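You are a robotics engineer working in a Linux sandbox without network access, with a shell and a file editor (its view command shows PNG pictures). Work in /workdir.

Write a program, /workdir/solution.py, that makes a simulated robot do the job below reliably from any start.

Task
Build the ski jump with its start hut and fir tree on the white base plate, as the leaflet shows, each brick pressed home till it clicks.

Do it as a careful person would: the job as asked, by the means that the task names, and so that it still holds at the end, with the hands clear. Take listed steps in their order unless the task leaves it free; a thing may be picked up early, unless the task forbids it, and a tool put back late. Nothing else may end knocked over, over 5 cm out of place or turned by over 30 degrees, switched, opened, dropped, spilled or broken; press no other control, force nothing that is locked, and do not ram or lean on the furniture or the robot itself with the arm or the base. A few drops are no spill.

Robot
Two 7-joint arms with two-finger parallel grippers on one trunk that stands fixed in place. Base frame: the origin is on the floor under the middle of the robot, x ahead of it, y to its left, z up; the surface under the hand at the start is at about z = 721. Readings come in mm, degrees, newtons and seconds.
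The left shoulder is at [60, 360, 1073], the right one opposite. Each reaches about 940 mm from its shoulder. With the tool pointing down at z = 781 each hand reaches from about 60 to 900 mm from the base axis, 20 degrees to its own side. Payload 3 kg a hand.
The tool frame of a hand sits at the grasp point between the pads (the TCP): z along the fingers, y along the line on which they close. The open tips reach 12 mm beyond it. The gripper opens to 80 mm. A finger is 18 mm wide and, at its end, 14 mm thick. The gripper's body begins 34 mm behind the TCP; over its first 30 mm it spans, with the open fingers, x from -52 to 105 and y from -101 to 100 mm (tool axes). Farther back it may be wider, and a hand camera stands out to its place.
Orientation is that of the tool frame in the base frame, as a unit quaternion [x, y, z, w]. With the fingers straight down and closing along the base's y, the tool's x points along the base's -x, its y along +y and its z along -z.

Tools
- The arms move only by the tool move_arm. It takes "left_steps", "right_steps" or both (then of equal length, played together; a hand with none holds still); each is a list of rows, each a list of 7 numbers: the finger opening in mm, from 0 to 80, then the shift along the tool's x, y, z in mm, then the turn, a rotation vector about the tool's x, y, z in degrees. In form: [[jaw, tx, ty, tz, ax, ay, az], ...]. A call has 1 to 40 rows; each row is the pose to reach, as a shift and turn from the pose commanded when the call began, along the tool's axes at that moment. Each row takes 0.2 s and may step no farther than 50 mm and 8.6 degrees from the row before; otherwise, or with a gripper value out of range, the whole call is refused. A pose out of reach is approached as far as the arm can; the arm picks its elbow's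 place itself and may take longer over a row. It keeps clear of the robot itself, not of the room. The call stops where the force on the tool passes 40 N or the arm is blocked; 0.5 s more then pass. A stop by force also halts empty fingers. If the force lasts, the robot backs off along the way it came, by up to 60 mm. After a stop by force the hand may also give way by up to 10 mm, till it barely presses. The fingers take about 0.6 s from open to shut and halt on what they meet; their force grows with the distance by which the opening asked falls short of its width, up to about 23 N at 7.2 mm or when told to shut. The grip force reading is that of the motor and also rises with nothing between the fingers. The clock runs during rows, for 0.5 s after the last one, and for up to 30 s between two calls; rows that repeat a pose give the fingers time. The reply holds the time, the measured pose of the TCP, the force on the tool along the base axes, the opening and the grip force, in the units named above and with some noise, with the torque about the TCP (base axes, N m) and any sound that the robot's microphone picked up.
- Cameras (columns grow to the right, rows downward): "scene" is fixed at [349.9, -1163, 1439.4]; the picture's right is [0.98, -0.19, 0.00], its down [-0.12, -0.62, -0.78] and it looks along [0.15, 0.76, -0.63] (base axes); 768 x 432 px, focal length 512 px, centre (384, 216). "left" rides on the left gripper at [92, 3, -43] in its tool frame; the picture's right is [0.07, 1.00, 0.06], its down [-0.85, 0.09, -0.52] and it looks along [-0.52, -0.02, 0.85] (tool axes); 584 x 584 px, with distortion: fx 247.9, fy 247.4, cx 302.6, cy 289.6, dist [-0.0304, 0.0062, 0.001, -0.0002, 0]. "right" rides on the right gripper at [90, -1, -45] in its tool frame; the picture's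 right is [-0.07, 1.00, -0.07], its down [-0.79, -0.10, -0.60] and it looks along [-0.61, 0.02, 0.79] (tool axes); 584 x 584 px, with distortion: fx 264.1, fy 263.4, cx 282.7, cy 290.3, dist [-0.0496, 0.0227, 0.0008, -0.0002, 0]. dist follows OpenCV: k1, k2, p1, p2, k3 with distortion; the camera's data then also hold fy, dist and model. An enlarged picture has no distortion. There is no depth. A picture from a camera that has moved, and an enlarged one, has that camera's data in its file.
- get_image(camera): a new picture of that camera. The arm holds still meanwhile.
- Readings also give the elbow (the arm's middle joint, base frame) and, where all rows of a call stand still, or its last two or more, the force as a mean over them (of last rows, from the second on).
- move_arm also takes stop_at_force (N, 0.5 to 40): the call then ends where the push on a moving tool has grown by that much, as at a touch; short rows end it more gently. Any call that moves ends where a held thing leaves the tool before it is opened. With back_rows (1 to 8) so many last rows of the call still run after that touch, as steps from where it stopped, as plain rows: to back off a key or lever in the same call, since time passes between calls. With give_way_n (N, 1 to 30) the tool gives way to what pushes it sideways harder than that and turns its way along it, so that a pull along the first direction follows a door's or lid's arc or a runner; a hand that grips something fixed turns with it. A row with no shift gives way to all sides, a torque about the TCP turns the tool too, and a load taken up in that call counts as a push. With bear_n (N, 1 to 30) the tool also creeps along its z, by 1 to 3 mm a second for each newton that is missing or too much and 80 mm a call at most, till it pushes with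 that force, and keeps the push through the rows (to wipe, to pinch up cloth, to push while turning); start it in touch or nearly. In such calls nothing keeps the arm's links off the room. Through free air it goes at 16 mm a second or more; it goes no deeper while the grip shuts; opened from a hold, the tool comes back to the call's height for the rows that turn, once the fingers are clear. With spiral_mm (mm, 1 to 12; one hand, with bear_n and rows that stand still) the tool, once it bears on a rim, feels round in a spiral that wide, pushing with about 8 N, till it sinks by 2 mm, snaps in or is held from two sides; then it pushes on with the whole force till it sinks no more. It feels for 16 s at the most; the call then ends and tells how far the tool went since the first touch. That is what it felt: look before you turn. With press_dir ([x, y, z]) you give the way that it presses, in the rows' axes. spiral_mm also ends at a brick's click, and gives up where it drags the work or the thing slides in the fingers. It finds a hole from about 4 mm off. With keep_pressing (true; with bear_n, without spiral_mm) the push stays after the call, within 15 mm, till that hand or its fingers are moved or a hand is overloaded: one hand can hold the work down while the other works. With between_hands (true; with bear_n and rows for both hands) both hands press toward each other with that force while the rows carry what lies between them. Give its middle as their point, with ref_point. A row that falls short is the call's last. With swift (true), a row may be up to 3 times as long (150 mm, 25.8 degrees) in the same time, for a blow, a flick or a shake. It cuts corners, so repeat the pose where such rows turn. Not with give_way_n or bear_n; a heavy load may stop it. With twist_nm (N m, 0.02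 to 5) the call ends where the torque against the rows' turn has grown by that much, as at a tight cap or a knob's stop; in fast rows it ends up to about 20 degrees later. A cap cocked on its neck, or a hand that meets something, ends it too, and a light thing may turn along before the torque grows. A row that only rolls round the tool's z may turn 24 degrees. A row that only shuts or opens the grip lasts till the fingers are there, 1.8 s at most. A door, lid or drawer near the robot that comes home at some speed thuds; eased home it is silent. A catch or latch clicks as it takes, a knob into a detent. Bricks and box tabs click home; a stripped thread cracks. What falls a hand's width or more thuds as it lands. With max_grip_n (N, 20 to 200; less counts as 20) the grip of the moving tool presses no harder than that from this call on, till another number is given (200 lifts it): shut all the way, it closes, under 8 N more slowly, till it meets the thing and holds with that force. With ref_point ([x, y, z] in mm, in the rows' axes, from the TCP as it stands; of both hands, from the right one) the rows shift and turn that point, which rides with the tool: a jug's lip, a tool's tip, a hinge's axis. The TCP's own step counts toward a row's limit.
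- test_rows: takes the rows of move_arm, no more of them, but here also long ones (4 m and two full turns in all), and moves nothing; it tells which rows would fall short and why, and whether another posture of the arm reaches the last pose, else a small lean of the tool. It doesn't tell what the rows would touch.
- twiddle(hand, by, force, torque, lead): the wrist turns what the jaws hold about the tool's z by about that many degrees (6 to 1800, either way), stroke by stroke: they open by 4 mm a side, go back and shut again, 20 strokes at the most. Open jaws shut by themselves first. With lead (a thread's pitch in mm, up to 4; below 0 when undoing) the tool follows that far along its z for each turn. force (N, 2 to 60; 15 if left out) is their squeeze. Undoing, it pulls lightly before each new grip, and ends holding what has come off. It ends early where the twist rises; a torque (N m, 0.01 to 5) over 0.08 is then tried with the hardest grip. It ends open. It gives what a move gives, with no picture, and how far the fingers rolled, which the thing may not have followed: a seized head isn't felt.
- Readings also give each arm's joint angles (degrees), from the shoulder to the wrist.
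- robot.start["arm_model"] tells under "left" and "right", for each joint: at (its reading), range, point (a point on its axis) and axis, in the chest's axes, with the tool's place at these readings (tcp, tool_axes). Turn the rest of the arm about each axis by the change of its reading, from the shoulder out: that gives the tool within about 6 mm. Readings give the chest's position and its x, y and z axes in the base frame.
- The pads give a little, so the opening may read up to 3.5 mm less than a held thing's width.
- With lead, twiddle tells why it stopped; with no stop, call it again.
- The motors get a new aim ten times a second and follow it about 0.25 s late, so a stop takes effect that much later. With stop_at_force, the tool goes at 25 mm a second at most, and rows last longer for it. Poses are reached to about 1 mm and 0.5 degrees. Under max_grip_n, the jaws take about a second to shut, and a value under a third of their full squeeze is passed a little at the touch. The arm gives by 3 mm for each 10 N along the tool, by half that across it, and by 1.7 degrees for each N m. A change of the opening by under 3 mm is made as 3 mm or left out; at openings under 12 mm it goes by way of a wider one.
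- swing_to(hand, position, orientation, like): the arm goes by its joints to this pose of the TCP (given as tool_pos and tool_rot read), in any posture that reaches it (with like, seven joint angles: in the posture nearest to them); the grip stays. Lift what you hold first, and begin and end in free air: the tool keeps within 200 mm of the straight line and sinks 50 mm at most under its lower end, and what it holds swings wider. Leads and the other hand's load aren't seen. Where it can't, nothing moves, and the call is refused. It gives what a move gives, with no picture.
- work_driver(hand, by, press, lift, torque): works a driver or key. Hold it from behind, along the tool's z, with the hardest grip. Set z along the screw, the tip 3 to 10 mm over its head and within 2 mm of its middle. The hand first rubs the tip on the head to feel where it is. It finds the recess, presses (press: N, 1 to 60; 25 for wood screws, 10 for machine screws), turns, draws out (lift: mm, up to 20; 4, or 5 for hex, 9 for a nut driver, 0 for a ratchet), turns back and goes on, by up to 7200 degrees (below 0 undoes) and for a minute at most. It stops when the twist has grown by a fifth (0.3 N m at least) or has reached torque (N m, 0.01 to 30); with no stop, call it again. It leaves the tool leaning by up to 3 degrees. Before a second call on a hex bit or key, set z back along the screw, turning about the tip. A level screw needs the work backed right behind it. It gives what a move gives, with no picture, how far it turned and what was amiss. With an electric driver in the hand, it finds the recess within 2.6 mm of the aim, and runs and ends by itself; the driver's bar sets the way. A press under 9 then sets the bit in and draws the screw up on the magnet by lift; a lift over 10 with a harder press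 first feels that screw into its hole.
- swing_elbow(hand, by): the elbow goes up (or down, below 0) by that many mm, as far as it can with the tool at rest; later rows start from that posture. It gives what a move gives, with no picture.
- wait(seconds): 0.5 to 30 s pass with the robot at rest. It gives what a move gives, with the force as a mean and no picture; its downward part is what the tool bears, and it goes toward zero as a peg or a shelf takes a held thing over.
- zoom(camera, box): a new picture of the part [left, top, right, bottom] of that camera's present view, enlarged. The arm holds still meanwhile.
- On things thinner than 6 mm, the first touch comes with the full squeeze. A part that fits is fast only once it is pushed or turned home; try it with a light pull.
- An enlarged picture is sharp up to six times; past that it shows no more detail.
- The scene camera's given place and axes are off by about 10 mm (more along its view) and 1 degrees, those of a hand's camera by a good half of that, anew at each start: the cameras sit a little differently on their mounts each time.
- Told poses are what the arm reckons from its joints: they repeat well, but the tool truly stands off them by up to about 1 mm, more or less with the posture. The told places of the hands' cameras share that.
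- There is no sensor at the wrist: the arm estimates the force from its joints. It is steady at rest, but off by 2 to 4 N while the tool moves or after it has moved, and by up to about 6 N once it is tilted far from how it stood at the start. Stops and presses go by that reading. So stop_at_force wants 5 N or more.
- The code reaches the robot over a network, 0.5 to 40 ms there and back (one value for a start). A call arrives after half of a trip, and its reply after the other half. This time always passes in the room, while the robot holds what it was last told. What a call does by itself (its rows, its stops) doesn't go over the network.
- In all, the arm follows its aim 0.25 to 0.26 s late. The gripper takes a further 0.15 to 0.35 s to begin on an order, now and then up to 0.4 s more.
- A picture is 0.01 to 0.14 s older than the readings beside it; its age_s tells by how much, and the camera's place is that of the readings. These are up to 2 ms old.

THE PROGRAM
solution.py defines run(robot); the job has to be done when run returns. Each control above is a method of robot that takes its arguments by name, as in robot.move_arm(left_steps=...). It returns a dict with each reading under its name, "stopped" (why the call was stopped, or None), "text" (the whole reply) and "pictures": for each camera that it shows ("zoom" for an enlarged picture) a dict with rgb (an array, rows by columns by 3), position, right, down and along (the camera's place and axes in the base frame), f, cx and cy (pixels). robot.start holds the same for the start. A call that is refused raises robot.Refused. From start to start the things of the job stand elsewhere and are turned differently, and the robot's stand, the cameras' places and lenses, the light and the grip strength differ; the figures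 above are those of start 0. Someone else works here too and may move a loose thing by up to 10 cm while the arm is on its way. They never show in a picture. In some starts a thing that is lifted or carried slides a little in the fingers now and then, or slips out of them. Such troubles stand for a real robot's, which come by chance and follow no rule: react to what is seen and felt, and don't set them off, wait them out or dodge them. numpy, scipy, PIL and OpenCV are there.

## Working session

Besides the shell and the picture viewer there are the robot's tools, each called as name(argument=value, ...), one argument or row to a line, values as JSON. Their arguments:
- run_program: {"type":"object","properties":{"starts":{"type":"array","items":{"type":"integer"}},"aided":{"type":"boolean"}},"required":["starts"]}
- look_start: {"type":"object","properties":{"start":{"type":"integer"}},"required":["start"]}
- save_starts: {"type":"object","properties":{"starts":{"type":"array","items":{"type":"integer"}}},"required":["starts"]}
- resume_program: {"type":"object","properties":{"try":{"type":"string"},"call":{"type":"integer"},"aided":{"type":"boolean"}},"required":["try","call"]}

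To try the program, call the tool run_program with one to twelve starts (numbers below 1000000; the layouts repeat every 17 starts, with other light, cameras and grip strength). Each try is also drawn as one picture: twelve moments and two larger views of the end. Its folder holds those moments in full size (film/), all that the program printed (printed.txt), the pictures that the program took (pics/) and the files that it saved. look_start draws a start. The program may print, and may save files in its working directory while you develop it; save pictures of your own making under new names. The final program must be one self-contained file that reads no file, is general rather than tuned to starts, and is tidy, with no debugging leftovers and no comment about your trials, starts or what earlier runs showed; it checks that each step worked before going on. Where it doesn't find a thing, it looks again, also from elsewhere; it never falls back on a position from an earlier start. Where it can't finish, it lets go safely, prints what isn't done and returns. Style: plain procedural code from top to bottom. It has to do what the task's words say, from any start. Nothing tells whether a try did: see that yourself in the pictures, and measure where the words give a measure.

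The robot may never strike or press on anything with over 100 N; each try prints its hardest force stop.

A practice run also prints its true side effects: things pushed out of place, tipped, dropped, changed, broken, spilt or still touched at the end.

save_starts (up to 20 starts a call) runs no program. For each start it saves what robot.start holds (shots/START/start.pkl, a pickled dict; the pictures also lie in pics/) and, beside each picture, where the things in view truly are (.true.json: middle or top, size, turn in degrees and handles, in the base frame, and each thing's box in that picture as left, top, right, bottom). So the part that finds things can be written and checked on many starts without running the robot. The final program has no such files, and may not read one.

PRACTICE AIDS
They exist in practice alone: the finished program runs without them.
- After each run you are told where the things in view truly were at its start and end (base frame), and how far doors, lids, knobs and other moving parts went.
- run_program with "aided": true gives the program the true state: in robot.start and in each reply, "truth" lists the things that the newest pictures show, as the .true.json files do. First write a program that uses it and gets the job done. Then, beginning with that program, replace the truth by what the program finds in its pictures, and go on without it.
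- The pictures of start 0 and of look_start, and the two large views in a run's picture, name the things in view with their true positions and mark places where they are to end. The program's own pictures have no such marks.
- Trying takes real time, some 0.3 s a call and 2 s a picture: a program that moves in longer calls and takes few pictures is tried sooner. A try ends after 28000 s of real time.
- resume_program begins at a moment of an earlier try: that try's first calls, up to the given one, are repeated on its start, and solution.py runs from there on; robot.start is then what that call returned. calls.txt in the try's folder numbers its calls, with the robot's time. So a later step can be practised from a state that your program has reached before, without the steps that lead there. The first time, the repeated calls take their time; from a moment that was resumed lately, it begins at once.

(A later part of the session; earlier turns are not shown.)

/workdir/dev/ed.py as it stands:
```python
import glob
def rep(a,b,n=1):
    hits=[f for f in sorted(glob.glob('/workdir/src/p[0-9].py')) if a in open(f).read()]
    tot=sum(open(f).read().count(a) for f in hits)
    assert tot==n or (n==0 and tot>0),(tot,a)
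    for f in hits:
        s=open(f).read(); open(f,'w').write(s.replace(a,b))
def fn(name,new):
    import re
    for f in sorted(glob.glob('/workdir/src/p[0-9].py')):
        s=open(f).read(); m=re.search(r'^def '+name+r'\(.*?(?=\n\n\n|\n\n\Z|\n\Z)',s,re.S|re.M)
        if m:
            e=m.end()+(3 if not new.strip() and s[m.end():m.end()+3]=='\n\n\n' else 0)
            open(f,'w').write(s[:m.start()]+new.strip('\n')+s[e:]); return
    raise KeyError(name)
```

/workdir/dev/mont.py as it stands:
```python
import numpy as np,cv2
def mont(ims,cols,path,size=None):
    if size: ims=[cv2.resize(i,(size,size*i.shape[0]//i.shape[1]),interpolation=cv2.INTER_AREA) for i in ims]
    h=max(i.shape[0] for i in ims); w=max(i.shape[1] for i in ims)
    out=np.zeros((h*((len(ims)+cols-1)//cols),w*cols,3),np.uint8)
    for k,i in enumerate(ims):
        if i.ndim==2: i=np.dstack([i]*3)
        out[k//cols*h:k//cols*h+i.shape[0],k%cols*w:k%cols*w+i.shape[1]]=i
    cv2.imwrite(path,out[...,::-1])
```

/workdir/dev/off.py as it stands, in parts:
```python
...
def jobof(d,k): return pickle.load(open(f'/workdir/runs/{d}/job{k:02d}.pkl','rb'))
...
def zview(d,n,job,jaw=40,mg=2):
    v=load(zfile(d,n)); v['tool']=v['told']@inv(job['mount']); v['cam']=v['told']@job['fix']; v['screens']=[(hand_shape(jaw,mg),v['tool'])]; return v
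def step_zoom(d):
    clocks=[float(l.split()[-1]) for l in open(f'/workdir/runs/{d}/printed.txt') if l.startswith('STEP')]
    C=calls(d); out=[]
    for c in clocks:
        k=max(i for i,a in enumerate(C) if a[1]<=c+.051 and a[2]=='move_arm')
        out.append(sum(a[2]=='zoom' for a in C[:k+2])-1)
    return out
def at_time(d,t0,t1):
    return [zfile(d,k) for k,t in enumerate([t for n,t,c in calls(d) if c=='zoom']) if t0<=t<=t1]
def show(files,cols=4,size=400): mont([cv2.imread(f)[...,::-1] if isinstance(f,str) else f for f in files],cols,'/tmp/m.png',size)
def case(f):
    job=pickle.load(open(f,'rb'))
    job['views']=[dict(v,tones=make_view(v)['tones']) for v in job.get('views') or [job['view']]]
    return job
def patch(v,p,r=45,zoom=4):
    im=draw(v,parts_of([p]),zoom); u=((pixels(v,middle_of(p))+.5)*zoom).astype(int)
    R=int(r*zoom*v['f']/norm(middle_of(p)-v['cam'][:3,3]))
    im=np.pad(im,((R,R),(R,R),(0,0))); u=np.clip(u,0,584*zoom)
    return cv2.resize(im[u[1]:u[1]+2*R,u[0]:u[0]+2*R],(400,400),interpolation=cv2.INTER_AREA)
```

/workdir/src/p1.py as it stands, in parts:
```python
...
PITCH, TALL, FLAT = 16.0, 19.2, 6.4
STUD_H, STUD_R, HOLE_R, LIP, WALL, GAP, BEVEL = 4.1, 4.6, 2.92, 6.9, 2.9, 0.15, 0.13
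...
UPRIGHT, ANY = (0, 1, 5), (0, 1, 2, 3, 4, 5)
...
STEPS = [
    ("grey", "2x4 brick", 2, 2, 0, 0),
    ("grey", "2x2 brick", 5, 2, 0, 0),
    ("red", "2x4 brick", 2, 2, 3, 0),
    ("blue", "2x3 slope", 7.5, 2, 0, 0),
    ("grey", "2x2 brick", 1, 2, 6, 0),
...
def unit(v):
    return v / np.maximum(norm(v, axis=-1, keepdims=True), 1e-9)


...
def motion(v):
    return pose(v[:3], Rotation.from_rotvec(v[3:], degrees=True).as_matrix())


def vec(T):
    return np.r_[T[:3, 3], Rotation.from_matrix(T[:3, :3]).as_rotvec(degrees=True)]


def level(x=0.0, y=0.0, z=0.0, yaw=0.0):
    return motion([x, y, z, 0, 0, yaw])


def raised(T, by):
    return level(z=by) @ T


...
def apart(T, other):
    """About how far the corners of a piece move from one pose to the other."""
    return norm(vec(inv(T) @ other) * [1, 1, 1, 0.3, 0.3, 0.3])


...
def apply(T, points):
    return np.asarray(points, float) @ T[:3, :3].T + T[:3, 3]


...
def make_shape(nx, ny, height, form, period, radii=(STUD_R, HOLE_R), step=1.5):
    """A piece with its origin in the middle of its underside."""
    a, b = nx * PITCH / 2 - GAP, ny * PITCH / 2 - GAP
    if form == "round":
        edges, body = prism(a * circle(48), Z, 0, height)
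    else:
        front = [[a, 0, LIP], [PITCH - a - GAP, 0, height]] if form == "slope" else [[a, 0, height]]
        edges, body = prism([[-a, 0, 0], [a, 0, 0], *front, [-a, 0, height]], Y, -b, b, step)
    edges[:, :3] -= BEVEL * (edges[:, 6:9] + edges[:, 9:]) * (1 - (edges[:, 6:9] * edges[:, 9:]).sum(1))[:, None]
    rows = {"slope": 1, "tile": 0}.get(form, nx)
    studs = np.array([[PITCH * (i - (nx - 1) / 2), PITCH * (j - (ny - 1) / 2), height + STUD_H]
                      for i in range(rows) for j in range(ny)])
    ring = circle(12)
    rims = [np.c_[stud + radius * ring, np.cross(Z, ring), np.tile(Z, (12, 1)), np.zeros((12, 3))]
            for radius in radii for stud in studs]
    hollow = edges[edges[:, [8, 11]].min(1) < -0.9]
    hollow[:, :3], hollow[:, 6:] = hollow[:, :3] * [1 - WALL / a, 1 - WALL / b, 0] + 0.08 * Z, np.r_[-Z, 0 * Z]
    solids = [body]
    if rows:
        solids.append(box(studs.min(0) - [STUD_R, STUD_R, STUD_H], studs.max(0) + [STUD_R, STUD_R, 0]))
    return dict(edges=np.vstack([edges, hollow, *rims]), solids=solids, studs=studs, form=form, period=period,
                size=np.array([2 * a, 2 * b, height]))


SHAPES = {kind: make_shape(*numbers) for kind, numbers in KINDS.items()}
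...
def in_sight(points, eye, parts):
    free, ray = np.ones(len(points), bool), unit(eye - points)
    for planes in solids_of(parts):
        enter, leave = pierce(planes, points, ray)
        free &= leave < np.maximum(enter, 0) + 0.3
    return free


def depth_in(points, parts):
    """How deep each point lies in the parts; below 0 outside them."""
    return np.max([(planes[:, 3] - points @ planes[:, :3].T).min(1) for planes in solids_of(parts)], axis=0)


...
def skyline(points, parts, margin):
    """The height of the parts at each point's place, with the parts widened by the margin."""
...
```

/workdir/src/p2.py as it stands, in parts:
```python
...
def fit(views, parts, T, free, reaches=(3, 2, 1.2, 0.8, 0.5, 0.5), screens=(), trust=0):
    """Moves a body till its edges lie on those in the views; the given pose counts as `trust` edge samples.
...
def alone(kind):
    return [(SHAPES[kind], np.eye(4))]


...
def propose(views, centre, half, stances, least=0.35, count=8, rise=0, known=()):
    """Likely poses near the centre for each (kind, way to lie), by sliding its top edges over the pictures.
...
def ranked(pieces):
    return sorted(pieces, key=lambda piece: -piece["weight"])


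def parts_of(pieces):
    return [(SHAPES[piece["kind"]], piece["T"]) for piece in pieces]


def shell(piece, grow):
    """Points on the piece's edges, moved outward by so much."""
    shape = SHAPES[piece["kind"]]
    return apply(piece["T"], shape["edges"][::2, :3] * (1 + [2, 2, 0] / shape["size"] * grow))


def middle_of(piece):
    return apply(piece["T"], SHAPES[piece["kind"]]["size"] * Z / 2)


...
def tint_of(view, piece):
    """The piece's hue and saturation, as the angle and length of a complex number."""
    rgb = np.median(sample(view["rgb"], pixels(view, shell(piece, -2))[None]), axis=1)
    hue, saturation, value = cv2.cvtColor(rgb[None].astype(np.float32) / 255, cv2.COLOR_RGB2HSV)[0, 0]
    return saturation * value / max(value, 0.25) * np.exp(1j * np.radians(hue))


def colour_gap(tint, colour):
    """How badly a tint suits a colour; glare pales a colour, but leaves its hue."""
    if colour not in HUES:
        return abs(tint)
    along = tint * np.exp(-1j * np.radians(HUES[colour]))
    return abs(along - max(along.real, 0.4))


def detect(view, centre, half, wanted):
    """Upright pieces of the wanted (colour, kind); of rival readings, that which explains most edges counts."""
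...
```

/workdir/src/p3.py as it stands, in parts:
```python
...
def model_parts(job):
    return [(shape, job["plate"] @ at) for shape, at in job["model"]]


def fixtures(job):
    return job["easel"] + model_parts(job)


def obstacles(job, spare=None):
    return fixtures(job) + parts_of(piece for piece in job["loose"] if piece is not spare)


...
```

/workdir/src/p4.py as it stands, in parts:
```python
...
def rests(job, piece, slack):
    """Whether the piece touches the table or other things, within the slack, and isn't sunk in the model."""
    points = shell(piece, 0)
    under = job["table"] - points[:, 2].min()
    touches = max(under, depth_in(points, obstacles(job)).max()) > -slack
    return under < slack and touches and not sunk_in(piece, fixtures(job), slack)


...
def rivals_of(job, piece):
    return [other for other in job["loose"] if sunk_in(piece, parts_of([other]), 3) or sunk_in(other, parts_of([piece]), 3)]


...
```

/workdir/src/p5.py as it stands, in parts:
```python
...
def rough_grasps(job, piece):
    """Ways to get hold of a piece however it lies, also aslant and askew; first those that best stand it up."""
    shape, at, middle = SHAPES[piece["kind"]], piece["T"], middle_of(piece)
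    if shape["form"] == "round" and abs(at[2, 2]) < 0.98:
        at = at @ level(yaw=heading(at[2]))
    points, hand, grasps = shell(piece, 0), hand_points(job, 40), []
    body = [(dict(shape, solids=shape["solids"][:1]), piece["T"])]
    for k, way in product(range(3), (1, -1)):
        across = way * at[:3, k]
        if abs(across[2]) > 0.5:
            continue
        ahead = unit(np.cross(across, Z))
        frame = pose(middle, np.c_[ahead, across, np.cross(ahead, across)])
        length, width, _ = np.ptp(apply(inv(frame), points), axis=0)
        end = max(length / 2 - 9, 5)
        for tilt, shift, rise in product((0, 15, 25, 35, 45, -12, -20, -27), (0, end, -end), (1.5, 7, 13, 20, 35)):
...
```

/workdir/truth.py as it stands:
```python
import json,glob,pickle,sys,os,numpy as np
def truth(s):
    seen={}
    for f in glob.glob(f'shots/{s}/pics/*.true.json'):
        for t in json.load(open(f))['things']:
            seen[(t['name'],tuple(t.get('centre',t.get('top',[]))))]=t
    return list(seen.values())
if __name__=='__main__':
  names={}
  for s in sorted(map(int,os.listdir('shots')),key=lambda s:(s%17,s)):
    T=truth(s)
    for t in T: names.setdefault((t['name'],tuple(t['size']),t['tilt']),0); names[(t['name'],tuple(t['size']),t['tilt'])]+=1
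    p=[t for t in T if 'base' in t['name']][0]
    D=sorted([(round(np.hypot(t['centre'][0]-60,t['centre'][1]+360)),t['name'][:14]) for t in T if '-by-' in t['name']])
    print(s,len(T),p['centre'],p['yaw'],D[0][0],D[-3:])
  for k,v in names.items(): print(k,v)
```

```bash
cd /workdir && cat > /tmp/e.py <<'E'
exec(open('/workdir/dev/ed.py').read())
fn('fallen_in','''
def read_fallen(job, views, part, guess, reach):
    """The piece fitted to the views from a guess; its weight is 0 if it can't be what lies there."""
    colour, kind = part
    T = fit(views, alone(kind), guess, ANY, (reach, 0.7 * reach, 0.5 * reach), fixtures(job))[0]
    T, score, n = fit(views, alone(kind), T, ANY, (1.2, 0.8, 0.6), fixtures(job))
    piece = dict(kind=kind, T=T, score=score, weight=n * (score - 0.3) / len(views), fallen=True)
    piece["tints"] = [min((tint_of(view, piece) for view in views), key=lambda tint: colour_gap(tint, colour))]
    fits = colour_gap(piece["tints"][0], colour) < 0.2 and rests(job, piece, 3)
    if not fits or any(piece["weight"] < 1.3 * weight_in(job, views, other) for other in rivals_of(job, piece)):
        piece["weight"] = 0
    return piece


def weight_in(job, views, piece):
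    _, score, n = fit(views, alone(piece["kind"]), piece["T"], UPRIGHT, (1.2, 0.8, 0.6), fixtures(job))
    return n * (score - 0.3) / len(views)


def fallen_in(job, views, centre, half, part):
    """The best reading of a piece near the centre that lies on any face, leans or lies on other things."""
    colour, kind = part
    shape = SHAPES[kind]
    rise = max(skyline(centre[None], model_parts(job), half + 15)[0] - centre[2], TALL + STUD_H)
    turns = [motion([0, 0, 0, tip, 0, 0]) @ level(z=-shape["size"][2] / 2, yaw=yaw)
             for tip in range(0, 181, 15) for yaw in range(0, shape["period"] if tip % 180 else 1, 90)]
    stances = [(kind, raised(T, -apply(T, shape["edges"][:, :3])[:, 2].min())) for T in turns]
    guesses = (guess for guess in propose(views, centre, half, stances, 0.2, 3, rise, model_parts(job))
               if min(colour_gap(tint_of(view, guess), colour) for view in views) < 0.25 and rests(job, guess, 10))
    found = [read_fallen(job, views, part, guess["T"], reach) for guess in islice(guesses, 14) for reach in (2, 4)]
    for count in (3, 1):
        found += [read_fallen(job, views, part, piece["T"] @ motion(way * jog), 2) for piece in ranked(found)[:count]
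                  for jog in np.diag([4, 4, 3, 18, 18, 10]) for way in (1, -1) if piece["weight"] > 0]
    return [piece for piece in ranked(found) if piece["weight"] > 0]
''')
E
python /tmp/e.py; sed -i "s/ k{min(q.*:.1f}\"/\"/" dev/h1.py; OMP_NUM_THREADS=1 python dev/h1.py '021*' '020*' | grep '|'
```

```text
021_start0/job06_285 blue tile T[10] 2s | e3 t39 s0.45 w11 | e56 t48 s0.49 w10
021_start0/job06_304 blue tile T[] 3s | e99 t88 s0.48 w7 | e99 t90 s0.45 w5
021_start0/job06_323 blue tile T[10] 2s | e2 t15 s0.53 w16 | e4 t35 s0.41 w7
021_start0/job06_347 blue tile T[10] 2s | e1 t10 s0.77 w36 | e1 t170 s0.43 w18
021_start2/job04_243 grey 2x2 brick T[] 3s | e99 t180 s0.89 w100 | e99 t165 s0.42 w19
021_start2/job04_364 grey 2x2 brick T[90] 2s | e3 t91 s0.78 w62 | e2 t92 s0.52 w28
021_start2/job06_494 blue tile T[180] 3s | e1 t179 s0.81 w68 | e1 t1 s0.79 w31
021_start2/job06_546 blue tile T[90] 2s | e1 t91 s0.77 w24 | e1 t90 s0.54 w17
021_start2/job06_667 blue tile T[180] 2s | e1 t179 s0.79 w60 | e1 t1 s0.81 w31
021_start2/job06_712 blue tile T[90] 2s | e1 t95 s0.60 w26 | e0 t91 s0.77 w23
021_start5/job02_185 red 2x4 brick T[1] 5s | e3 t1 s0.78 w162 | e16 t1 s0.56 w91
021_start5/job05_318 blue 2x3 slope T[90] 4s | e2 t90 s0.63 w60 | e5 t91 s0.47 w28
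021_start5/job06_425 blue tile T[180] 2s | e1 t179 s0.76 w64 | e3 t179 s0.60 w42
021_start5/job06_482 blue tile T[90] 2s | e1 t90 s0.75 w41 | e4 t90 s0.53 w21
021_start5/job07_599 blue 2x3 slope T[8] 5s | e3 t8 s0.70 w70 | e3 t23 s0.33 w5
021_start5/job11_784 red window T[90] 3s | e2 t90 s0.70 w61 | e5 t90 s0.40 w15
021_start5/job12_868 brown 2x2 brick T[0] 3s | e3 t0 s0.66 w70 | e4 t0 s0.34 w8
021_start5/job13_1143 black 2x4 plate T[] 3s | e99 t92 s0.43 w25 | e99 t93 s0.38 w16
021_start5/job13_1169 black 2x4 plate T[] 5s | e99 t79 s0.40 w24
021_start5/job13_1192 black 2x4 plate T[] 10s | e99 t107 s0.37 w11 | e99 t107 s0.37 w9
021_start5/job13_938 black 2x4 plate T[90] 7s | e2 t89 s0.48 w39 | e3 t85 s0.40 w27
021_start5/job13_962 black 2x4 plate T[90] 11s | e3 t90 s0.66 w71 | e9 t90 s0.45 w30
021_start5/job13_990 black 2x4 plate T[90] 11s | e2 t90 s0.66 w83 | e11 t90 s0.44 w31
021_start6/job01_168 grey 2x2 brick T[179] 2s | e3 t179 s0.79 w82 | e5 t166 s0.43 w21
```

```bash
cd /workdir && cat > /tmp/a.py <<'E'
exec(open('/workdir/dev/off.py').read())
for f in ['021_start0/job06_285','021_start0/job06_323','021_start0/job06_347','021_start5/job13_938','021_start5/job13_990']:
    j=case(f'/workdir/runs/{f}.pkl'); print(f)
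    for v in j['views']:
        T,s,n=fit([v],j['model'],j['plate'],ANY,(3,2,1.2,.8,.5))
        p=middle_of(j['hint'])
        print('  ',apply(T@inv(j['plate']),p)-p,vec(inv(j['plate'])@T)[3:],round(s,2),v.get('age_s'))
E
python /tmp/a.py
```

```text
021_start0/job06_285
   [ 0.15  0.15 -0.09] [-0.06  0.05 -0.04] 0.86 0.031
   [ 0.19 -0.02 -0.01] [-0.13 -0.03 -0.06] 0.84 0.034
   [0.68 0.08 0.29] [-0.02 -0.1  -0.02] 0.86 0.036
021_start0/job06_323
   [ 0.08 -0.   -0.04] [-0.02  0.06 -0.01] 0.84 0.04
   [ 0.08 -0.22  0.05] [-0.1  -0.01 -0.06] 0.85 0.019
   [0.68 0.13 0.  ] [-0.   -0.06  0.01] 0.87 0.032
021_start0/job06_347
   [ 0.26 -0.04  0.29] [-0.04  0.06 -0.03] 0.86 0.038
   [ 0.4  -0.37  0.75] [-0.09 -0.06 -0.09] 0.83 0.04
   [ 0.7  -0.16  0.89] [-0.02 -0.08 -0.06] 0.85 0.042
021_start5/job13_938
   [0.57 0.12 0.45] [-0.17 -0.07  0.04] 0.69 0.045
   [ 0.19 -0.02  0.23] [ 0.04 -0.02 -0.08] 0.77 0.041
   [0.19 0.08 0.29] [-0.15  0.15  0.04] 0.72 0.038
021_start5/job13_990
   [ 0.51 -0.27  0.64] [ 0.03 -0.13  0.05] 0.73 0.037
   [ 0.27 -0.12  0.4 ] [ 0.04 -0.01 -0.03] 0.73 0.043
   [-0.29 -0.13  0.26] [-0.08  0.18 -0.04] 0.76 0.016
```

```bash
cd /workdir && cat > /tmp/a.py <<'E'
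exec(open('/workdir/dev/off.py').read())
ims=[]
for g,fs in (('021_start0/job06_347',['021_start0/job06_285','021_start0/job06_323']),('021_start5/job13_990',['021_start5/job13_938'])):
    j=case(f'/workdir/runs/{g}.pkl'); good=fallen_in(j,j['views'],np.r_[middle_of(j['hint'])[:2],j['table']],45,j['part'])[0]
    for f in [g]+fs:
        j=case(f'/workdir/runs/{f}.pkl')
        p=read_fallen(j,j['views'],j['part'],good['T'],2)
        pts=shell(p,0)
        print(f,p['score'],p['weight'],apart(p['T'],good['T']),colour_gap(p['tints'][0],j['part'][0]),rests(j,p,3),depth_in(pts,obstacles(j)).max(),(depth_in(pts + unit(middle_of(p) - pts) * 3, fixtures(j)) > 0).mean(),vec(inv(j['plate'])@p['T']))
E
python /tmp/a.py
```

```text
021_start0/job06_347 0.7681691970047065 35.580858972357696 0.0012824860209766497 0.03446974728523605 True 1.2595639422611384 0.07920792079207921 [ 56.34 -31.75  10.42   7.46   7.62  90.12]
021_start0/job06_285 0.825113783699619 0 0.8246997502500106 0.035936193846220266 False 2.0499620094205966 0.31683168316831684 [ 56.02 -31.66   9.7    8.04   8.08  89.75]
021_start0/job06_323 0.823430499344484 0 0.7672244179556749 0.036601445824437584 False 2.0067994410081837 0.31683168316831684 [ 56.17 -31.89   9.7    7.77   7.78  89.72]
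021_start5/job13_990 0.6689014592431054 82.63392687045561 0.016052381334026585 0.109803766 True -0.8894111946115117 0.0 [ -3.87  11.16  27.15  20.65 116.35 116.46]
021_start5/job13_938 0.677642825477856 102.71884852997685 0.7318180355839171 0.06274502 True -0.25717508361287855 0.0 [ -4.05  11.51  26.54  20.55 116.55 116.46]
```

```bash
cd /workdir && cat > /tmp/e.py <<'E'
exec(open('/workdir/dev/ed.py').read())
rep('''    for count in (3, 1):
        found += [read_fallen(job, views, part, piece["T"] @ motion(way * jog), 2) for piece in ranked(found)[:count]
                  for jog in np.diag([4, 4, 3, 18, 18, 10]) for way in (1, -1) if piece["weight"] > 0]
''','''    middle, steps = level(z=shape["size"][2] / 2), np.diag([4, 4, 3, 18, 18, 10])
    jogs = [middle @ motion(jog) @ inv(middle) for jog in (*steps, *-steps, *180 * np.eye(6)[3:])]
    for count in (3, 1):
        found += [read_fallen(job, views, part, piece["T"] @ jog, 2)
                  for piece in ranked(found)[:count] for jog in jogs if piece["weight"] > 0]
''')
fn('sunk_in','''
def bodies(parts):
    """The parts without their studs."""
    return [(dict(shape, solids=shape["solids"][:1]), T) for shape, T in parts]


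def sunk_in(piece, parts, slack):
    points = shell(piece, 0)
    return (depth_in(points + unit(middle_of(piece) - points) * min(slack, 8), bodies(parts)) > 0).mean() > slack / 30
''')
rep('''    body = [(dict(shape, solids=shape["solids"][:1]), piece["T"])]
''','''    body = bodies(parts_of([piece]))
''')
E
python /tmp/e.py; OMP_NUM_THREADS=1 python dev/h1.py '02*' '01[5-9]*' 2>&1| grep '|\|T\[[0-9]\|Error' | sed 's/_start/s/; s/job//'
```

```text
021s0/06_285 blue tile T[10] 3s | e1 t10 s0.83 w37 | e1 t170 s0.44 w18
021s0/06_304 blue tile T[] 3s | e99 t91 s0.45 w6 | e99 t91 s0.46 w6
021s0/06_323 blue tile T[10] 3s | e1 t10 s0.80 w36 | e4 t10 s0.59 w19
021s0/06_347 blue tile T[10] 3s | e1 t10 s0.77 w36 | e1 t170 s0.43 w18
021s2/04_243 grey 2x2 brick T[] 3s | e99 t180 s0.89 w100 | e99 t151 s0.30 w1
021s2/04_338 grey 2x2 brick T[] 2s | e99 t63 s0.34 w9
021s2/04_364 grey 2x2 brick T[90] 3s | e3 t91 s0.78 w62 | e2 t92 s0.52 w28
021s2/06_494 blue tile T[180] 3s | e1 t179 s0.81 w68 | e1 t1 s0.79 w31
021s2/06_546 blue tile T[90] 2s | e1 t91 s0.77 w24 | e1 t95 s0.57 w23
021s2/06_667 blue tile T[180] 3s | e1 t179 s0.79 w60 | e1 t1 s0.81 w31
021s2/06_712 blue tile T[90] 2s | e1 t95 s0.60 w26 | e0 t90 s0.77 w24
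021s5/02_185 red 2x4 brick T[1] 5s | e3 t1 s0.78 w162 | e16 t1 s0.56 w91
021s5/05_318 blue 2x3 slope T[90] 4s | e2 t90 s0.63 w60 | e5 t91 s0.47 w28
021s5/06_425 blue tile T[180] 2s | e1 t179 s0.76 w64 | e3 t179 s0.60 w42
021s5/06_482 blue tile T[90] 2s | e1 t90 s0.75 w41 | e1 t90 s0.66 w32
021s5/07_599 blue 2x3 slope T[8] 5s | e3 t8 s0.70 w70 | e3 t23 s0.33 w5
021s5/11_784 red window T[90] 3s | e2 t90 s0.78 w73 | e2 t90 s0.70 w61
021s5/12_868 brown 2x2 brick T[0] 3s | e3 t0 s0.66 w70 | e3 t179 s0.48 w33
021s5/13_1024 black 2x4 plate T[] 10s | e99 t106 s0.41 w14 | e99 t106 s0.39 w12
021s5/13_1143 black 2x4 plate T[] 3s | e99 t92 s0.43 w25 | e99 t93 s0.39 w17
021s5/13_1169 black 2x4 plate T[] 6s | e99 t78 s0.44 w33 | e99 t78 s0.44 w32
021s5/13_1192 black 2x4 plate T[] 9s | e99 t107 s0.37 w11 | e99 t107 s0.37 w10
021s5/13_1476 black 2x4 plate T[] 11s | e99 t132 s0.33 w7 | e99 t132 s0.33 w6
021s5/13_1503 black 2x4 plate T[] 6s | e99 t78 s0.45 w35 | e99 t78 s0.44 w33
021s5/13_938 black 2x4 plate T[90] 7s | e2 t90 s0.68 w103 | e2 t89 s0.48 w39
021s5/13_962 black 2x4 plate T[90] 11s | e3 t90 s0.66 w71 | e9 t90 s0.45 w30
021s5/13_990 black 2x4 plate T[90] 11s | e2 t90 s0.66 w83 | e11 t90 s0.44 w31
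021s6/01_168 grey 2x2 brick T[179] 2s | e3 t179 s0.79 w82 | e6 t167 s0.31 w1
```

```bash
cd /workdir && cat > /tmp/a.py <<'E'
exec(open('/workdir/dev/off.py').read())
ims=[]
for g in ('021_start2/job06_712','021_start2/job06_546','021_start5/job06_482'):
    j=case(f'/workdir/runs/{g}.pkl'); good=fallen_in(j,j['views'],np.r_[middle_of(j['hint'])[:2],j['table']],45,j['part'])[0]
    fl=read_fallen(j,j['views'],j['part'],good['T']@motion([0,0,6.4,180,0,0]),1.2)
    print(g,good['T'][:3,2],[(round(p['score'],2),round(p['weight']),[ (round(s,2),n) for v in j['views'] for _,s,n in [fit([v],alone('tile'),p['T'],[0],[.6])]]) for p in (good,fl)])
    ims+=[patch(v,good,22) for v in j['views']]
show(ims,3,300)
E
python /tmp/a.py
```

```text
021_start2/job06_712 [-0.8   0.6  -0.09] [(0.6, 26, [(0.87, 50), (0.85, 50), (0.44, 153)]), (0.69, 25, [(0.88, 50), (0.85, 50), (0.5, 91)])]
021_start2/job06_546 [ 0.84 -0.54 -0.02] [(0.77, 24, [(0.69, 50), (0.71, 50), (0.89, 50)]), (0.55, 18, [(0.68, 50), (0.71, 50), (0.41, 112)])]
021_start5/job06_482 [ 0.51 -0.86  0.  ] [(0.75, 41, [(0.7, 153), (0.88, 72), (0.73, 50)]), (0.66, 33, [(0.9, 91), (0.87, 73), (0.35, 112)])]
```

View /tmp/m.png

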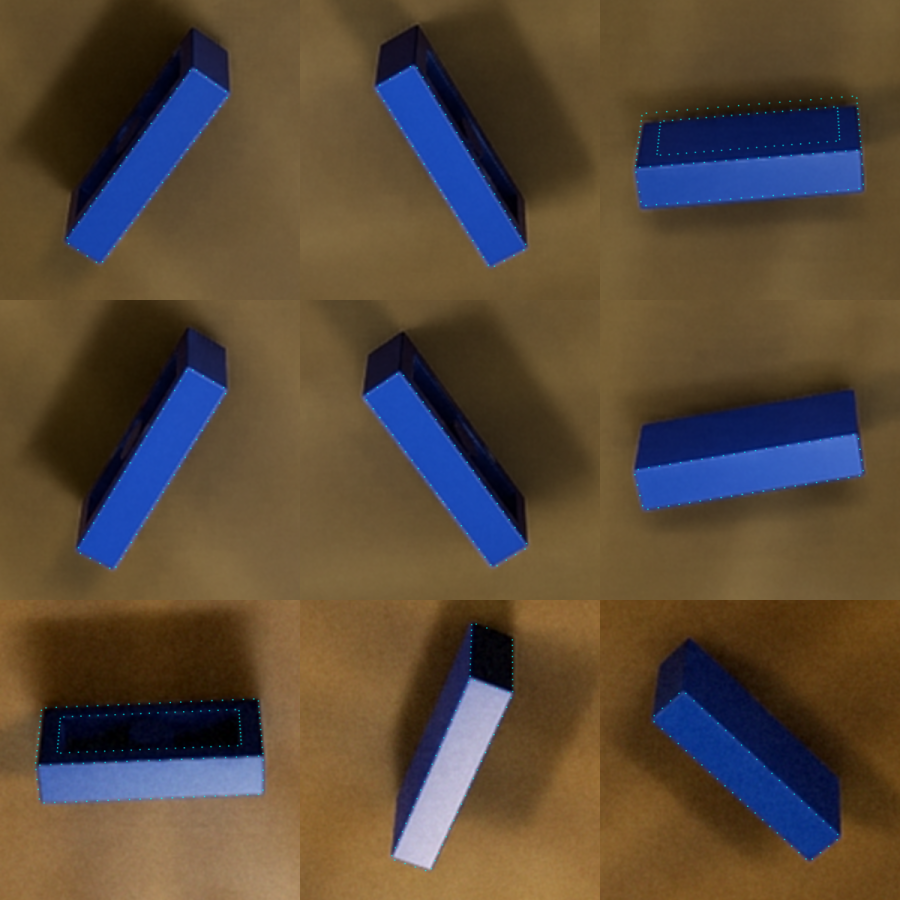

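```bash
cd /workdir && cat > dev/h2.py <<'E'
exec(open('/workdir/dev/off.py').read())
from multiprocessing import Pool
cv2.setNumThreads(1)
def one(d):
    j=jobof(d,0); z=step_zoom(d)[0]
    spots=[np.array(re.findall(r'-?[\d.]+',l),float) for l in open(f'/workdir/runs/{d}/printed.txt').read().split('STEP')[0].split('\n') if l.startswith('search')]
    out=[];miss=0;false=0;t0=time.time()
    for k,sp in enumerate(spots):
        v=zview(d,z-len(spots)+k+1,j,82); v['screens']+=fixtures(j)
        r=detect(v,sp,210,[s[:2] for s in STEPS])
        r=[p for p in r if skyline(shell(p,-4),fixtures(j),0).max()<0]
        for p in r:
            ok=[q for q in j['loose'] if q['kind']==p['kind'] and norm((q['T']-p['T'])[:3,3])<5]
            if ok: out.append(p['score'])
            else: false+=1
    return f"{d} views {len(spots)} found {len(out)} false {false} mean {np.mean(out):.3f} low {np.sort(out)[:3]} {(time.time()-t0)/len(spots):.1f}s"
if __name__=='__main__':
    with Pool(2) as P:
        for s in P.imap(one,sys.argv[1:]): print(s)
E
export OMP_NUM_THREADS=1; R="021_start0 021_start2 021_start5 021_start6 019_start4 018_start1"; python dev/h2.py $R; sed -i 's/np.maximum(enter, 0) + 0.3/np.maximum(enter, 0) + 0.8/' src/p1.py; python dev/h2.py $R;  python dev/h1.py '02*' 2>&1| grep '|\|T\[[0-9]\|Error' | sed 's/_start/s/; s/job//'
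```

```text
021_start0 views 9 found 35 false 1 mean 0.832 low [0.58 0.72 0.74] 1.2s
021_start2 views 9 found 31 false 1 mean 0.820 low [0.64 0.7  0.72] 1.2s
021_start5 views 7 found 33 false 0 mean 0.792 low [0.63 0.67 0.69] 1.2s
021_start6 views 13 found 41 false 1 mean 0.807 low [0.62 0.66 0.68] 1.2s
019_start4 views 8 found 33 false 0 mean 0.840 low [0.64 0.68 0.7 ] 1.2s
018_start1 views 20 found 65 false 2 mean 0.817 low [0.58 0.64 0.66] 1.1s
021_start0 views 9 found 35 false 1 mean 0.820 low [0.58 0.71 0.72] 1.2s
021_start2 views 9 found 31 false 0 mean 0.809 low [0.64 0.7  0.72] 1.3s
021_start5 views 7 found 33 false 0 mean 0.781 low [0.61 0.62 0.63] 1.2s
021_start6 views 13 found 41 false 0 mean 0.798 low [0.62 0.67 0.68] 1.2s
019_start4 views 8 found 33 false 0 mean 0.839 low [0.69 0.7  0.7 ] 1.1s
018_start1 views 20 found 65 false 2 mean 0.808 low [0.58 0.66 0.66] 1.1s
021s0/06_285 blue tile T[10] 3s | e1 t10 s0.74 w41 | e1 t170 s0.43 w19
021s0/06_304 blue tile T[] 3s | e99 t70 s0.49 w13 | e99 t71 s0.49 w13
021s0/06_323 blue tile T[10] 3s | e1 t10 s0.76 w37 | e4 t10 s0.55 w19
021s0/06_347 blue tile T[10] 3s | e1 t10 s0.70 w37 | e1 t170 s0.42 w19
021s2/04_243 grey 2x2 brick T[] 3s | e99 t180 s0.86 w126
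021s2/04_338 grey 2x2 brick T[] 2s | e99 t63 s0.34 w8 | e99 t80 s0.33 w5
021s2/04_364 grey 2x2 brick T[90] 3s | e3 t90 s0.72 w77 | e2 t90 s0.46 w34
021s2/06_494 blue tile T[180] 3s | e1 t179 s0.79 w73 | e1 t1 s0.79 w42
021s2/06_546 blue tile T[90] 2s | e1 t90 s0.63 w46 | e1 t90 s0.65 w38
021s2/06_667 blue tile T[180] 3s | e1 t179 s0.76 w71 | e1 t0 s0.76 w42
021s2/06_712 blue tile T[90] 2s | e0 t90 s0.64 w48 | e0 t90 s0.67 w45
021s5/02_185 red 2x4 brick T[1] 5s | e3 t1 s0.79 w193 | e3 t179 s0.60 w98
021s5/05_318 blue 2x3 slope T[90] 5s | e2 t90 s0.65 w81 | e5 t91 s0.41 w29
021s5/06_425 blue tile T[180] 2s | e1 t178 s0.74 w71 | e1 t1 s0.78 w44
021s5/06_482 blue tile T[90] 2s | e1 t90 s0.75 w55 | e1 t90 s0.58 w37
021s5/07_599 blue 2x3 slope T[8] 6s | e3 t8 s0.68 w82 | e7 t168 s0.32 w6
021s5/11_784 red window T[90] 3s | e2 t90 s0.78 w86 | e2 t90 s0.69 w69
021s5/12_868 brown 2x2 brick T[0] 3s | e3 t0 s0.63 w83 | e3 t179 s0.50 w46
021s5/13_1024 black 2x4 plate T[] 10s | e99 t106 s0.39 w12 | e99 t104 s0.39 w11
021s5/13_1169 black 2x4 plate T[] 6s | e99 t78 s0.37 w19 | e99 t77 s0.36 w17
021s5/13_1192 black 2x4 plate T[] 11s | e99 t107 s0.34 w7 | e99 t104 s0.33 w6
021s5/13_1218 black 2x4 plate T[] 11s | e99 t107 s0.30 w1
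021s5/13_1503 black 2x4 plate T[] 6s | e99 t78 s0.43 w33 | e99 t78 s0.42 w30
021s5/13_938 black 2x4 plate T[90] 7s | e2 t90 s0.65 w118 | e2 t90 s0.50 w53
021s5/13_962 black 2x4 plate T[90] 11s | e2 t90 s0.60 w89 | e4 t90 s0.44 w41
021s5/13_990 black 2x4 plate T[90] 10s | e2 t90 s0.64 w97 | e3 t90 s0.47 w49
021s6/01_168 grey 2x2 brick T[179] 3s | e3 t179 s0.76 w103
```

```bash
cd /workdir && export OMP_NUM_THREADS=1; sed -i 's/np.maximum(enter, 0) + 0.8/np.maximum(enter, 0) + 0.3/; s/+ 0.08 \* Z, np.r_/+ 0.05 * Z, np.r_/' src/p1.py; sed -i 's/(score - 0.3) \/ len/(score - 0.35) \/ len/' src/p4.py; python dev/h1.py '02*' 2>&1| grep '|\|T\[[0-9]\|Error' | sed 's/_start/s/; s/job//' | grep 'tile\|T\[\]\|black'; dev/lg 021_start2 | awk '/STEP.*tile/,0' | grep -v '^ at\|hint\|down \[.*\] \[.*\]$\|unload' | cut -c1-150 | tail -52
```

```text
021s0/06_285 blue tile T[10] 3s | e1 t10 s0.83 w34 | e3 t10 s0.55 w13
021s0/06_304 blue tile T[] 3s | e99 t90 s0.46 w4 | e99 t91 s0.45 w4
021s0/06_323 blue tile T[10] 3s | e1 t10 s0.80 w32 | e4 t10 s0.59 w16
021s0/06_347 blue tile T[10] 3s | e1 t10 s0.77 w32 | e4 t9 s0.53 w13
021s2/04_243 grey 2x2 brick T[] 3s | e99 t180 s0.88 w97
021s2/06_494 blue tile T[180] 3s | e1 t179 s0.81 w61 | e1 t1 s0.79 w28
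021s2/06_546 blue tile T[90] 2s | e1 t92 s0.63 w25 | e1 t95 s0.57 w19
021s2/06_667 blue tile T[180] 3s | e1 t179 s0.79 w54 | e1 t1 s0.81 w28
021s2/06_712 blue tile T[90] 2s | e0 t92 s0.59 w22 | e1 t95 s0.60 w21
021s5/06_425 blue tile T[180] 2s | e1 t179 s0.76 w57 | e1 t2 s0.82 w37
021s5/06_482 blue tile T[90] 2s | e1 t90 s0.75 w36 | e1 t90 s0.66 w28
021s5/13_1024 black 2x4 plate T[] 9s | e99 t112 s0.38 w4 | e99 t112 s0.37 w2
021s5/13_1169 black 2x4 plate T[] 6s | e99 t78 s0.44 w21 | e99 t78 s0.44 w20
021s5/13_1192 black 2x4 plate T[] 10s | e99 t105 s0.35 w0 | e99 t105 s0.35 w0
021s5/13_1503 black 2x4 plate T[] 6s | e99 t78 s0.45 w24 | e99 t78 s0.44 w21
021s5/13_938 black 2x4 plate T[90] 7s | e2 t90 s0.68 w91 | e2 t89 s0.48 w28
021s5/13_962 black 2x4 plate T[90] 10s | e3 t90 s0.66 w63 | e9 t90 s0.45 w20
021s5/13_990 black 2x4 plate T[90] 10s | e2 t90 s0.66 w72 | e43 t109 s0.46 w25
 free [0.17 0.79 -0.43 0.54 0.43 0.68] 0.82
 in hand [0.05 0.04 0.02 0.06 -0.02 0.01] 0.79 1
 dab [0.32 -0.1 4.13 0.06 0.07 0.2 ] [-3.9 0.8 7 ] aim [0.13 0.35]
 free [0.1 0.81 -0.46 0.69 0.37 0.57] 0.82
 in hand [0.01 0.02 0.01 0.11 -0.01 0 ] 0.79 1
 dab [0.52 -0.2 4.13 0.06 0.06 -0.31] [-2.1 -0.3 7 ] aim [-0.03 0.39]
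 free [0.1 0.8 -0.44 0.69 0.35 0.57] 0.82
 in hand [0.03 0.02 0.02 0.12 -0.01 0 ] 0.79 1
 model [-0.04 0.16 -0.01 -0.08 -0.02 0.04] 0.79 0.57 876
 free [0.15 -0.62 0.35 -0.09 1.13 1.75] 0.8
 in hand [-0.06 -0.03 -0.02 0.07 -0 -0.01] 0.78 1
 slack -0.3 side 0 twist 80 [31.4, 41.2, -37.4, 121.0, 45.5, 32.3, -154.9]
 steer [-0.33 -0.04 6.41 -0.12 0.11 0.16] [-1.5 -0.3 0.4]
 dab [0.17 0.26 4.21 -0.03 0.05 0.16] [-2.3 -0.1 7.2] aim [0.17 0.02]
 free [0.23 0.12 -0.02 0.28 0.64 1.04] 0.81
 in hand [0.05 0.03 0.03 0.08 -0.02 0.01] 0.8 1
 dab [0.17 -0.24 4.21 0.13 0.09 0.07] [-2.4 0.2 7.4] aim [0.08 -0.11]
 free [0.06 0.69 -0.37 0.68 0.67 1.09] 0.83
 in hand [0.01 0.03 0.02 0.12 -0.02 0.01] 0.81 1
 dab [0.37 -0.14 4.11 -0.02 0.05 0.07] [-2 -0.1 6.5] aim [-0 0.01]
 free [0.05 0.7 -0.4 0.64 0.71 1.14] 0.82
 in hand [-0 0.02 0.01 0.11 -0.02 0.01] 0.8 1
 model [0.06 0.41 0.23 -0.09 -0 0.01] 0.78 0.56 859
 free [0.16 -0.61 0.36 -0.1 1.18 1.78] 0.8
 in hand [-0.07 -0.04 -0.01 0.06 -0.01 -0.01] 0.8 1
 slack -0.5 side 0 twist 80 [31.4, 41.3, -37.2, 120.9, 45.1, 32.0, -154.4]
 steer [0.3 -0.35 6.32 -0.14 0.04 0.08] [-0.6 0.1 0.2]
 dab [0.6 -0.45 4.02 0.02 0.07 0.02] [-2.3 -0.4 6.8] aim [-0.15 0.18]
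 free [0.17 0.78 -0.4 0.72 0.3 0.51] 0.82
 in hand [0.04 0.04 0.05 0.12 -0.01 0.01] 0.8 1
 dab [-0.4 0.35 3.82 0.02 0.07 0.02] [-3.3 0.6 8 ] aim [-0.45 0.4 ]
 free [0.14 0.73 -0.42 0.7 0.48 0.79] 0.82
 in hand [0.03 0.01 0.02 0.12 -0.01 0.01] 0.8 1
 dab [0.3 -0.35 3.72 0.02 0.07 0.02] [-2.6 0.5 8.2] aim [-0.25 0.23]
 free [0.1 0.78 -0.46 0.71 0.48 0.78] 0.82
 in hand [-0.01 0.02 0.01 0.12 -0.02 0 ] 0.8 1
 model [-1.2 -0.39 -0.14 -0.11 -0.01 -0.14] 0.8 0.58 833
 free [0.18 -0.58 0.35 -0.02 1.08 1.73] 0.8
 in hand [-0.03 -0.04 0 0.09 -0.02 0.01] 0.79 1
 slack -0.6 side 0 twist 80 [32.6, 41.8, -38.3, 120.9, 45.8, 32.1, -154.5]
 steer [0.52 -0.23 6.19 0.3 0.16 0.19] [-0.7 0 0.3]
 dab [-0.08 -0.03 4.19 -0.07 -0.02 -0.16] [-2.5 1.2 7.2] aim [-0.26 0.11]
 free [0.18 0.87 -0.51 0.57 0.16 0.28] 0.82
 in hand [0.02 0.04 0.01 0.06 -0.03 0.01] 0.8 1
 dab [0.02 -0.03 4.19 -0.07 -0.02 -0.16] [-2.7 0.7 6.6] aim [-0.22 0.13]
 free [0.12 0.76 -0.45 0.6 0.28 0.42] 0.82
 in hand [0 0.02 0 0.09 -0.02 0.01] 0.8 1
 dab [0.22 -0.03 4.09 0.02 -0.07 0.35] [-3.5 0.7 6.4] aim [-0.24 0.14]
 free [0.13 0.76 -0.45 0.62 0.27 0.39] 0.83
 in hand [0.01 0.02 0 0.09 -0.02 0.01] 0.81 1
 put down [502.64 -471.78 721.32 0 0 30.11] up 1.0 [0.05 0 -1 ]
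Not built in: blue tile, blue 2x3 slope, yellow 3x4 plate, orange 2x2 slope, red window, red window, brown 2x2 brick, black 2x4 plate, red 2x2 slope, 
```

```bash
cd /workdir && dev/lg 021_start2 | awk '/STEP.*tile/,0' | grep 'take\|dab\|put\|shut\|seen' | cut -c1-100 | awk '/dab/{printf "%s %s %s | ", $2,$3,$4; next} {print}' | tail -14; tail -3 runs/021_start2/calls.txt; cat > /tmp/a.py <<'E'
exec(open('/workdir/dev/off.py').read())
d='021_start2'; fs=at_time(d,0,1e9)
show(fs[-6:-2],2,700)
E
python /tmp/a.py
```

```text
 take tile [672.32 -683.79 721.32 0 0 150 ] twist -137 cost 3.27 jaw 46 up [0 0 -1]
 seen [-0.17 -1.91 0.15 0 0 -2.06] 0.88 0.85
 shut 30.6 44.0 [-1.3 -0.3 0.2]
 put down [506.75 -483.06 721.32 0 0 31.14] up 1.0 [0.21 0 -0.98]
 take tile [506.75 -483.06 721.32 0 0 31.14] twist 92 cost 2.5 jaw 46 up [0 0 -1]
 seen [-0.38 0.21 0.22 0 0 -0.08] 0.36 0.28
 take tile [502.69 -477.12 721.32 0 0 30.4 ] twist 91 cost 2.49 jaw 46 up [0 0 -1]
 seen [-0.11 -0.06 0.05 0 0 -0.03] 0.92 0.85
 shut 30.6 44.0 [-0.5 0.5 0.8]
[0.06 -0.05 4.19 | [-0.44 -0.15 4.19 | [0.36 0.15 4.19 | [0.1 -0.53 4.13 | [0.2 0.17 4.13 | [0.3 0.27 4.03 | [-0.08 0.09 4.05 | [0.22 -0.31 4.05 | [0.02 0.09 4.05 | [0.12 -0.1 4.09 | [0.22 -0.4 4.09 | [0.32 0.3 4.09 | [-0.01 0.09 4.09 | [0.09 0.19 4.09 | [0.49 0.09 4.09 | [-0.12 0.09 4.1 | [0.08 0.29 4.1 | [0.18 -0.31 4.1 | [-0.27 0.48 4.14 | [0.33 0.08 4.44 | [0.33 0.08 4.34 |  put down [503.15 -474.4 721.32 0 0 30.03] up 1.0 [0.03 0 -1 ]
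 take tile [503.15 -474.4 721.32 0 0 30.03] twist 90 cost 2.49 jaw 46 up [0 0 -1]
 seen [-0.55 0.75 0.09 0 0 0.84] 0.91 0.86
 shut 30.6 43.7 [-0.7 0.1 0 ]
[0.31 -0.13 4.11 | [0.21 0.27 4.11 | [-0.19 0.27 4.01 | [0 -0.23 4.1 | [0.4 -0.23 4.1 | [0.3 0.17 4.1 | [0.27 -0.41 4.38 | [-0.03 0.09 4.28 | [0.27 0.19 4.28 | [0.02 -0.1 4.23 | [0.32 -0.1 4.13 | [0.52 -0.2 4.13 | [0.17 0.26 4.21 | [0.17 -0.24 4.21 | [0.37 -0.14 4.11 | [0.6 -0.45 4.02 | [-0.4 0.35 3.82 | [0.3 -0.35 3.72 | [-0.08 -0.03 4.19 | [0.02 -0.03 4.19 | [0.22 -0.03 4.09 |  put down [502.64 -471.78 721.32 0 0 30.11] up 1.0 [0.05 0 -1 ]
665 944.3 s move_arm
666 945.2 s move_arm
667 947.8 s move_arm
```

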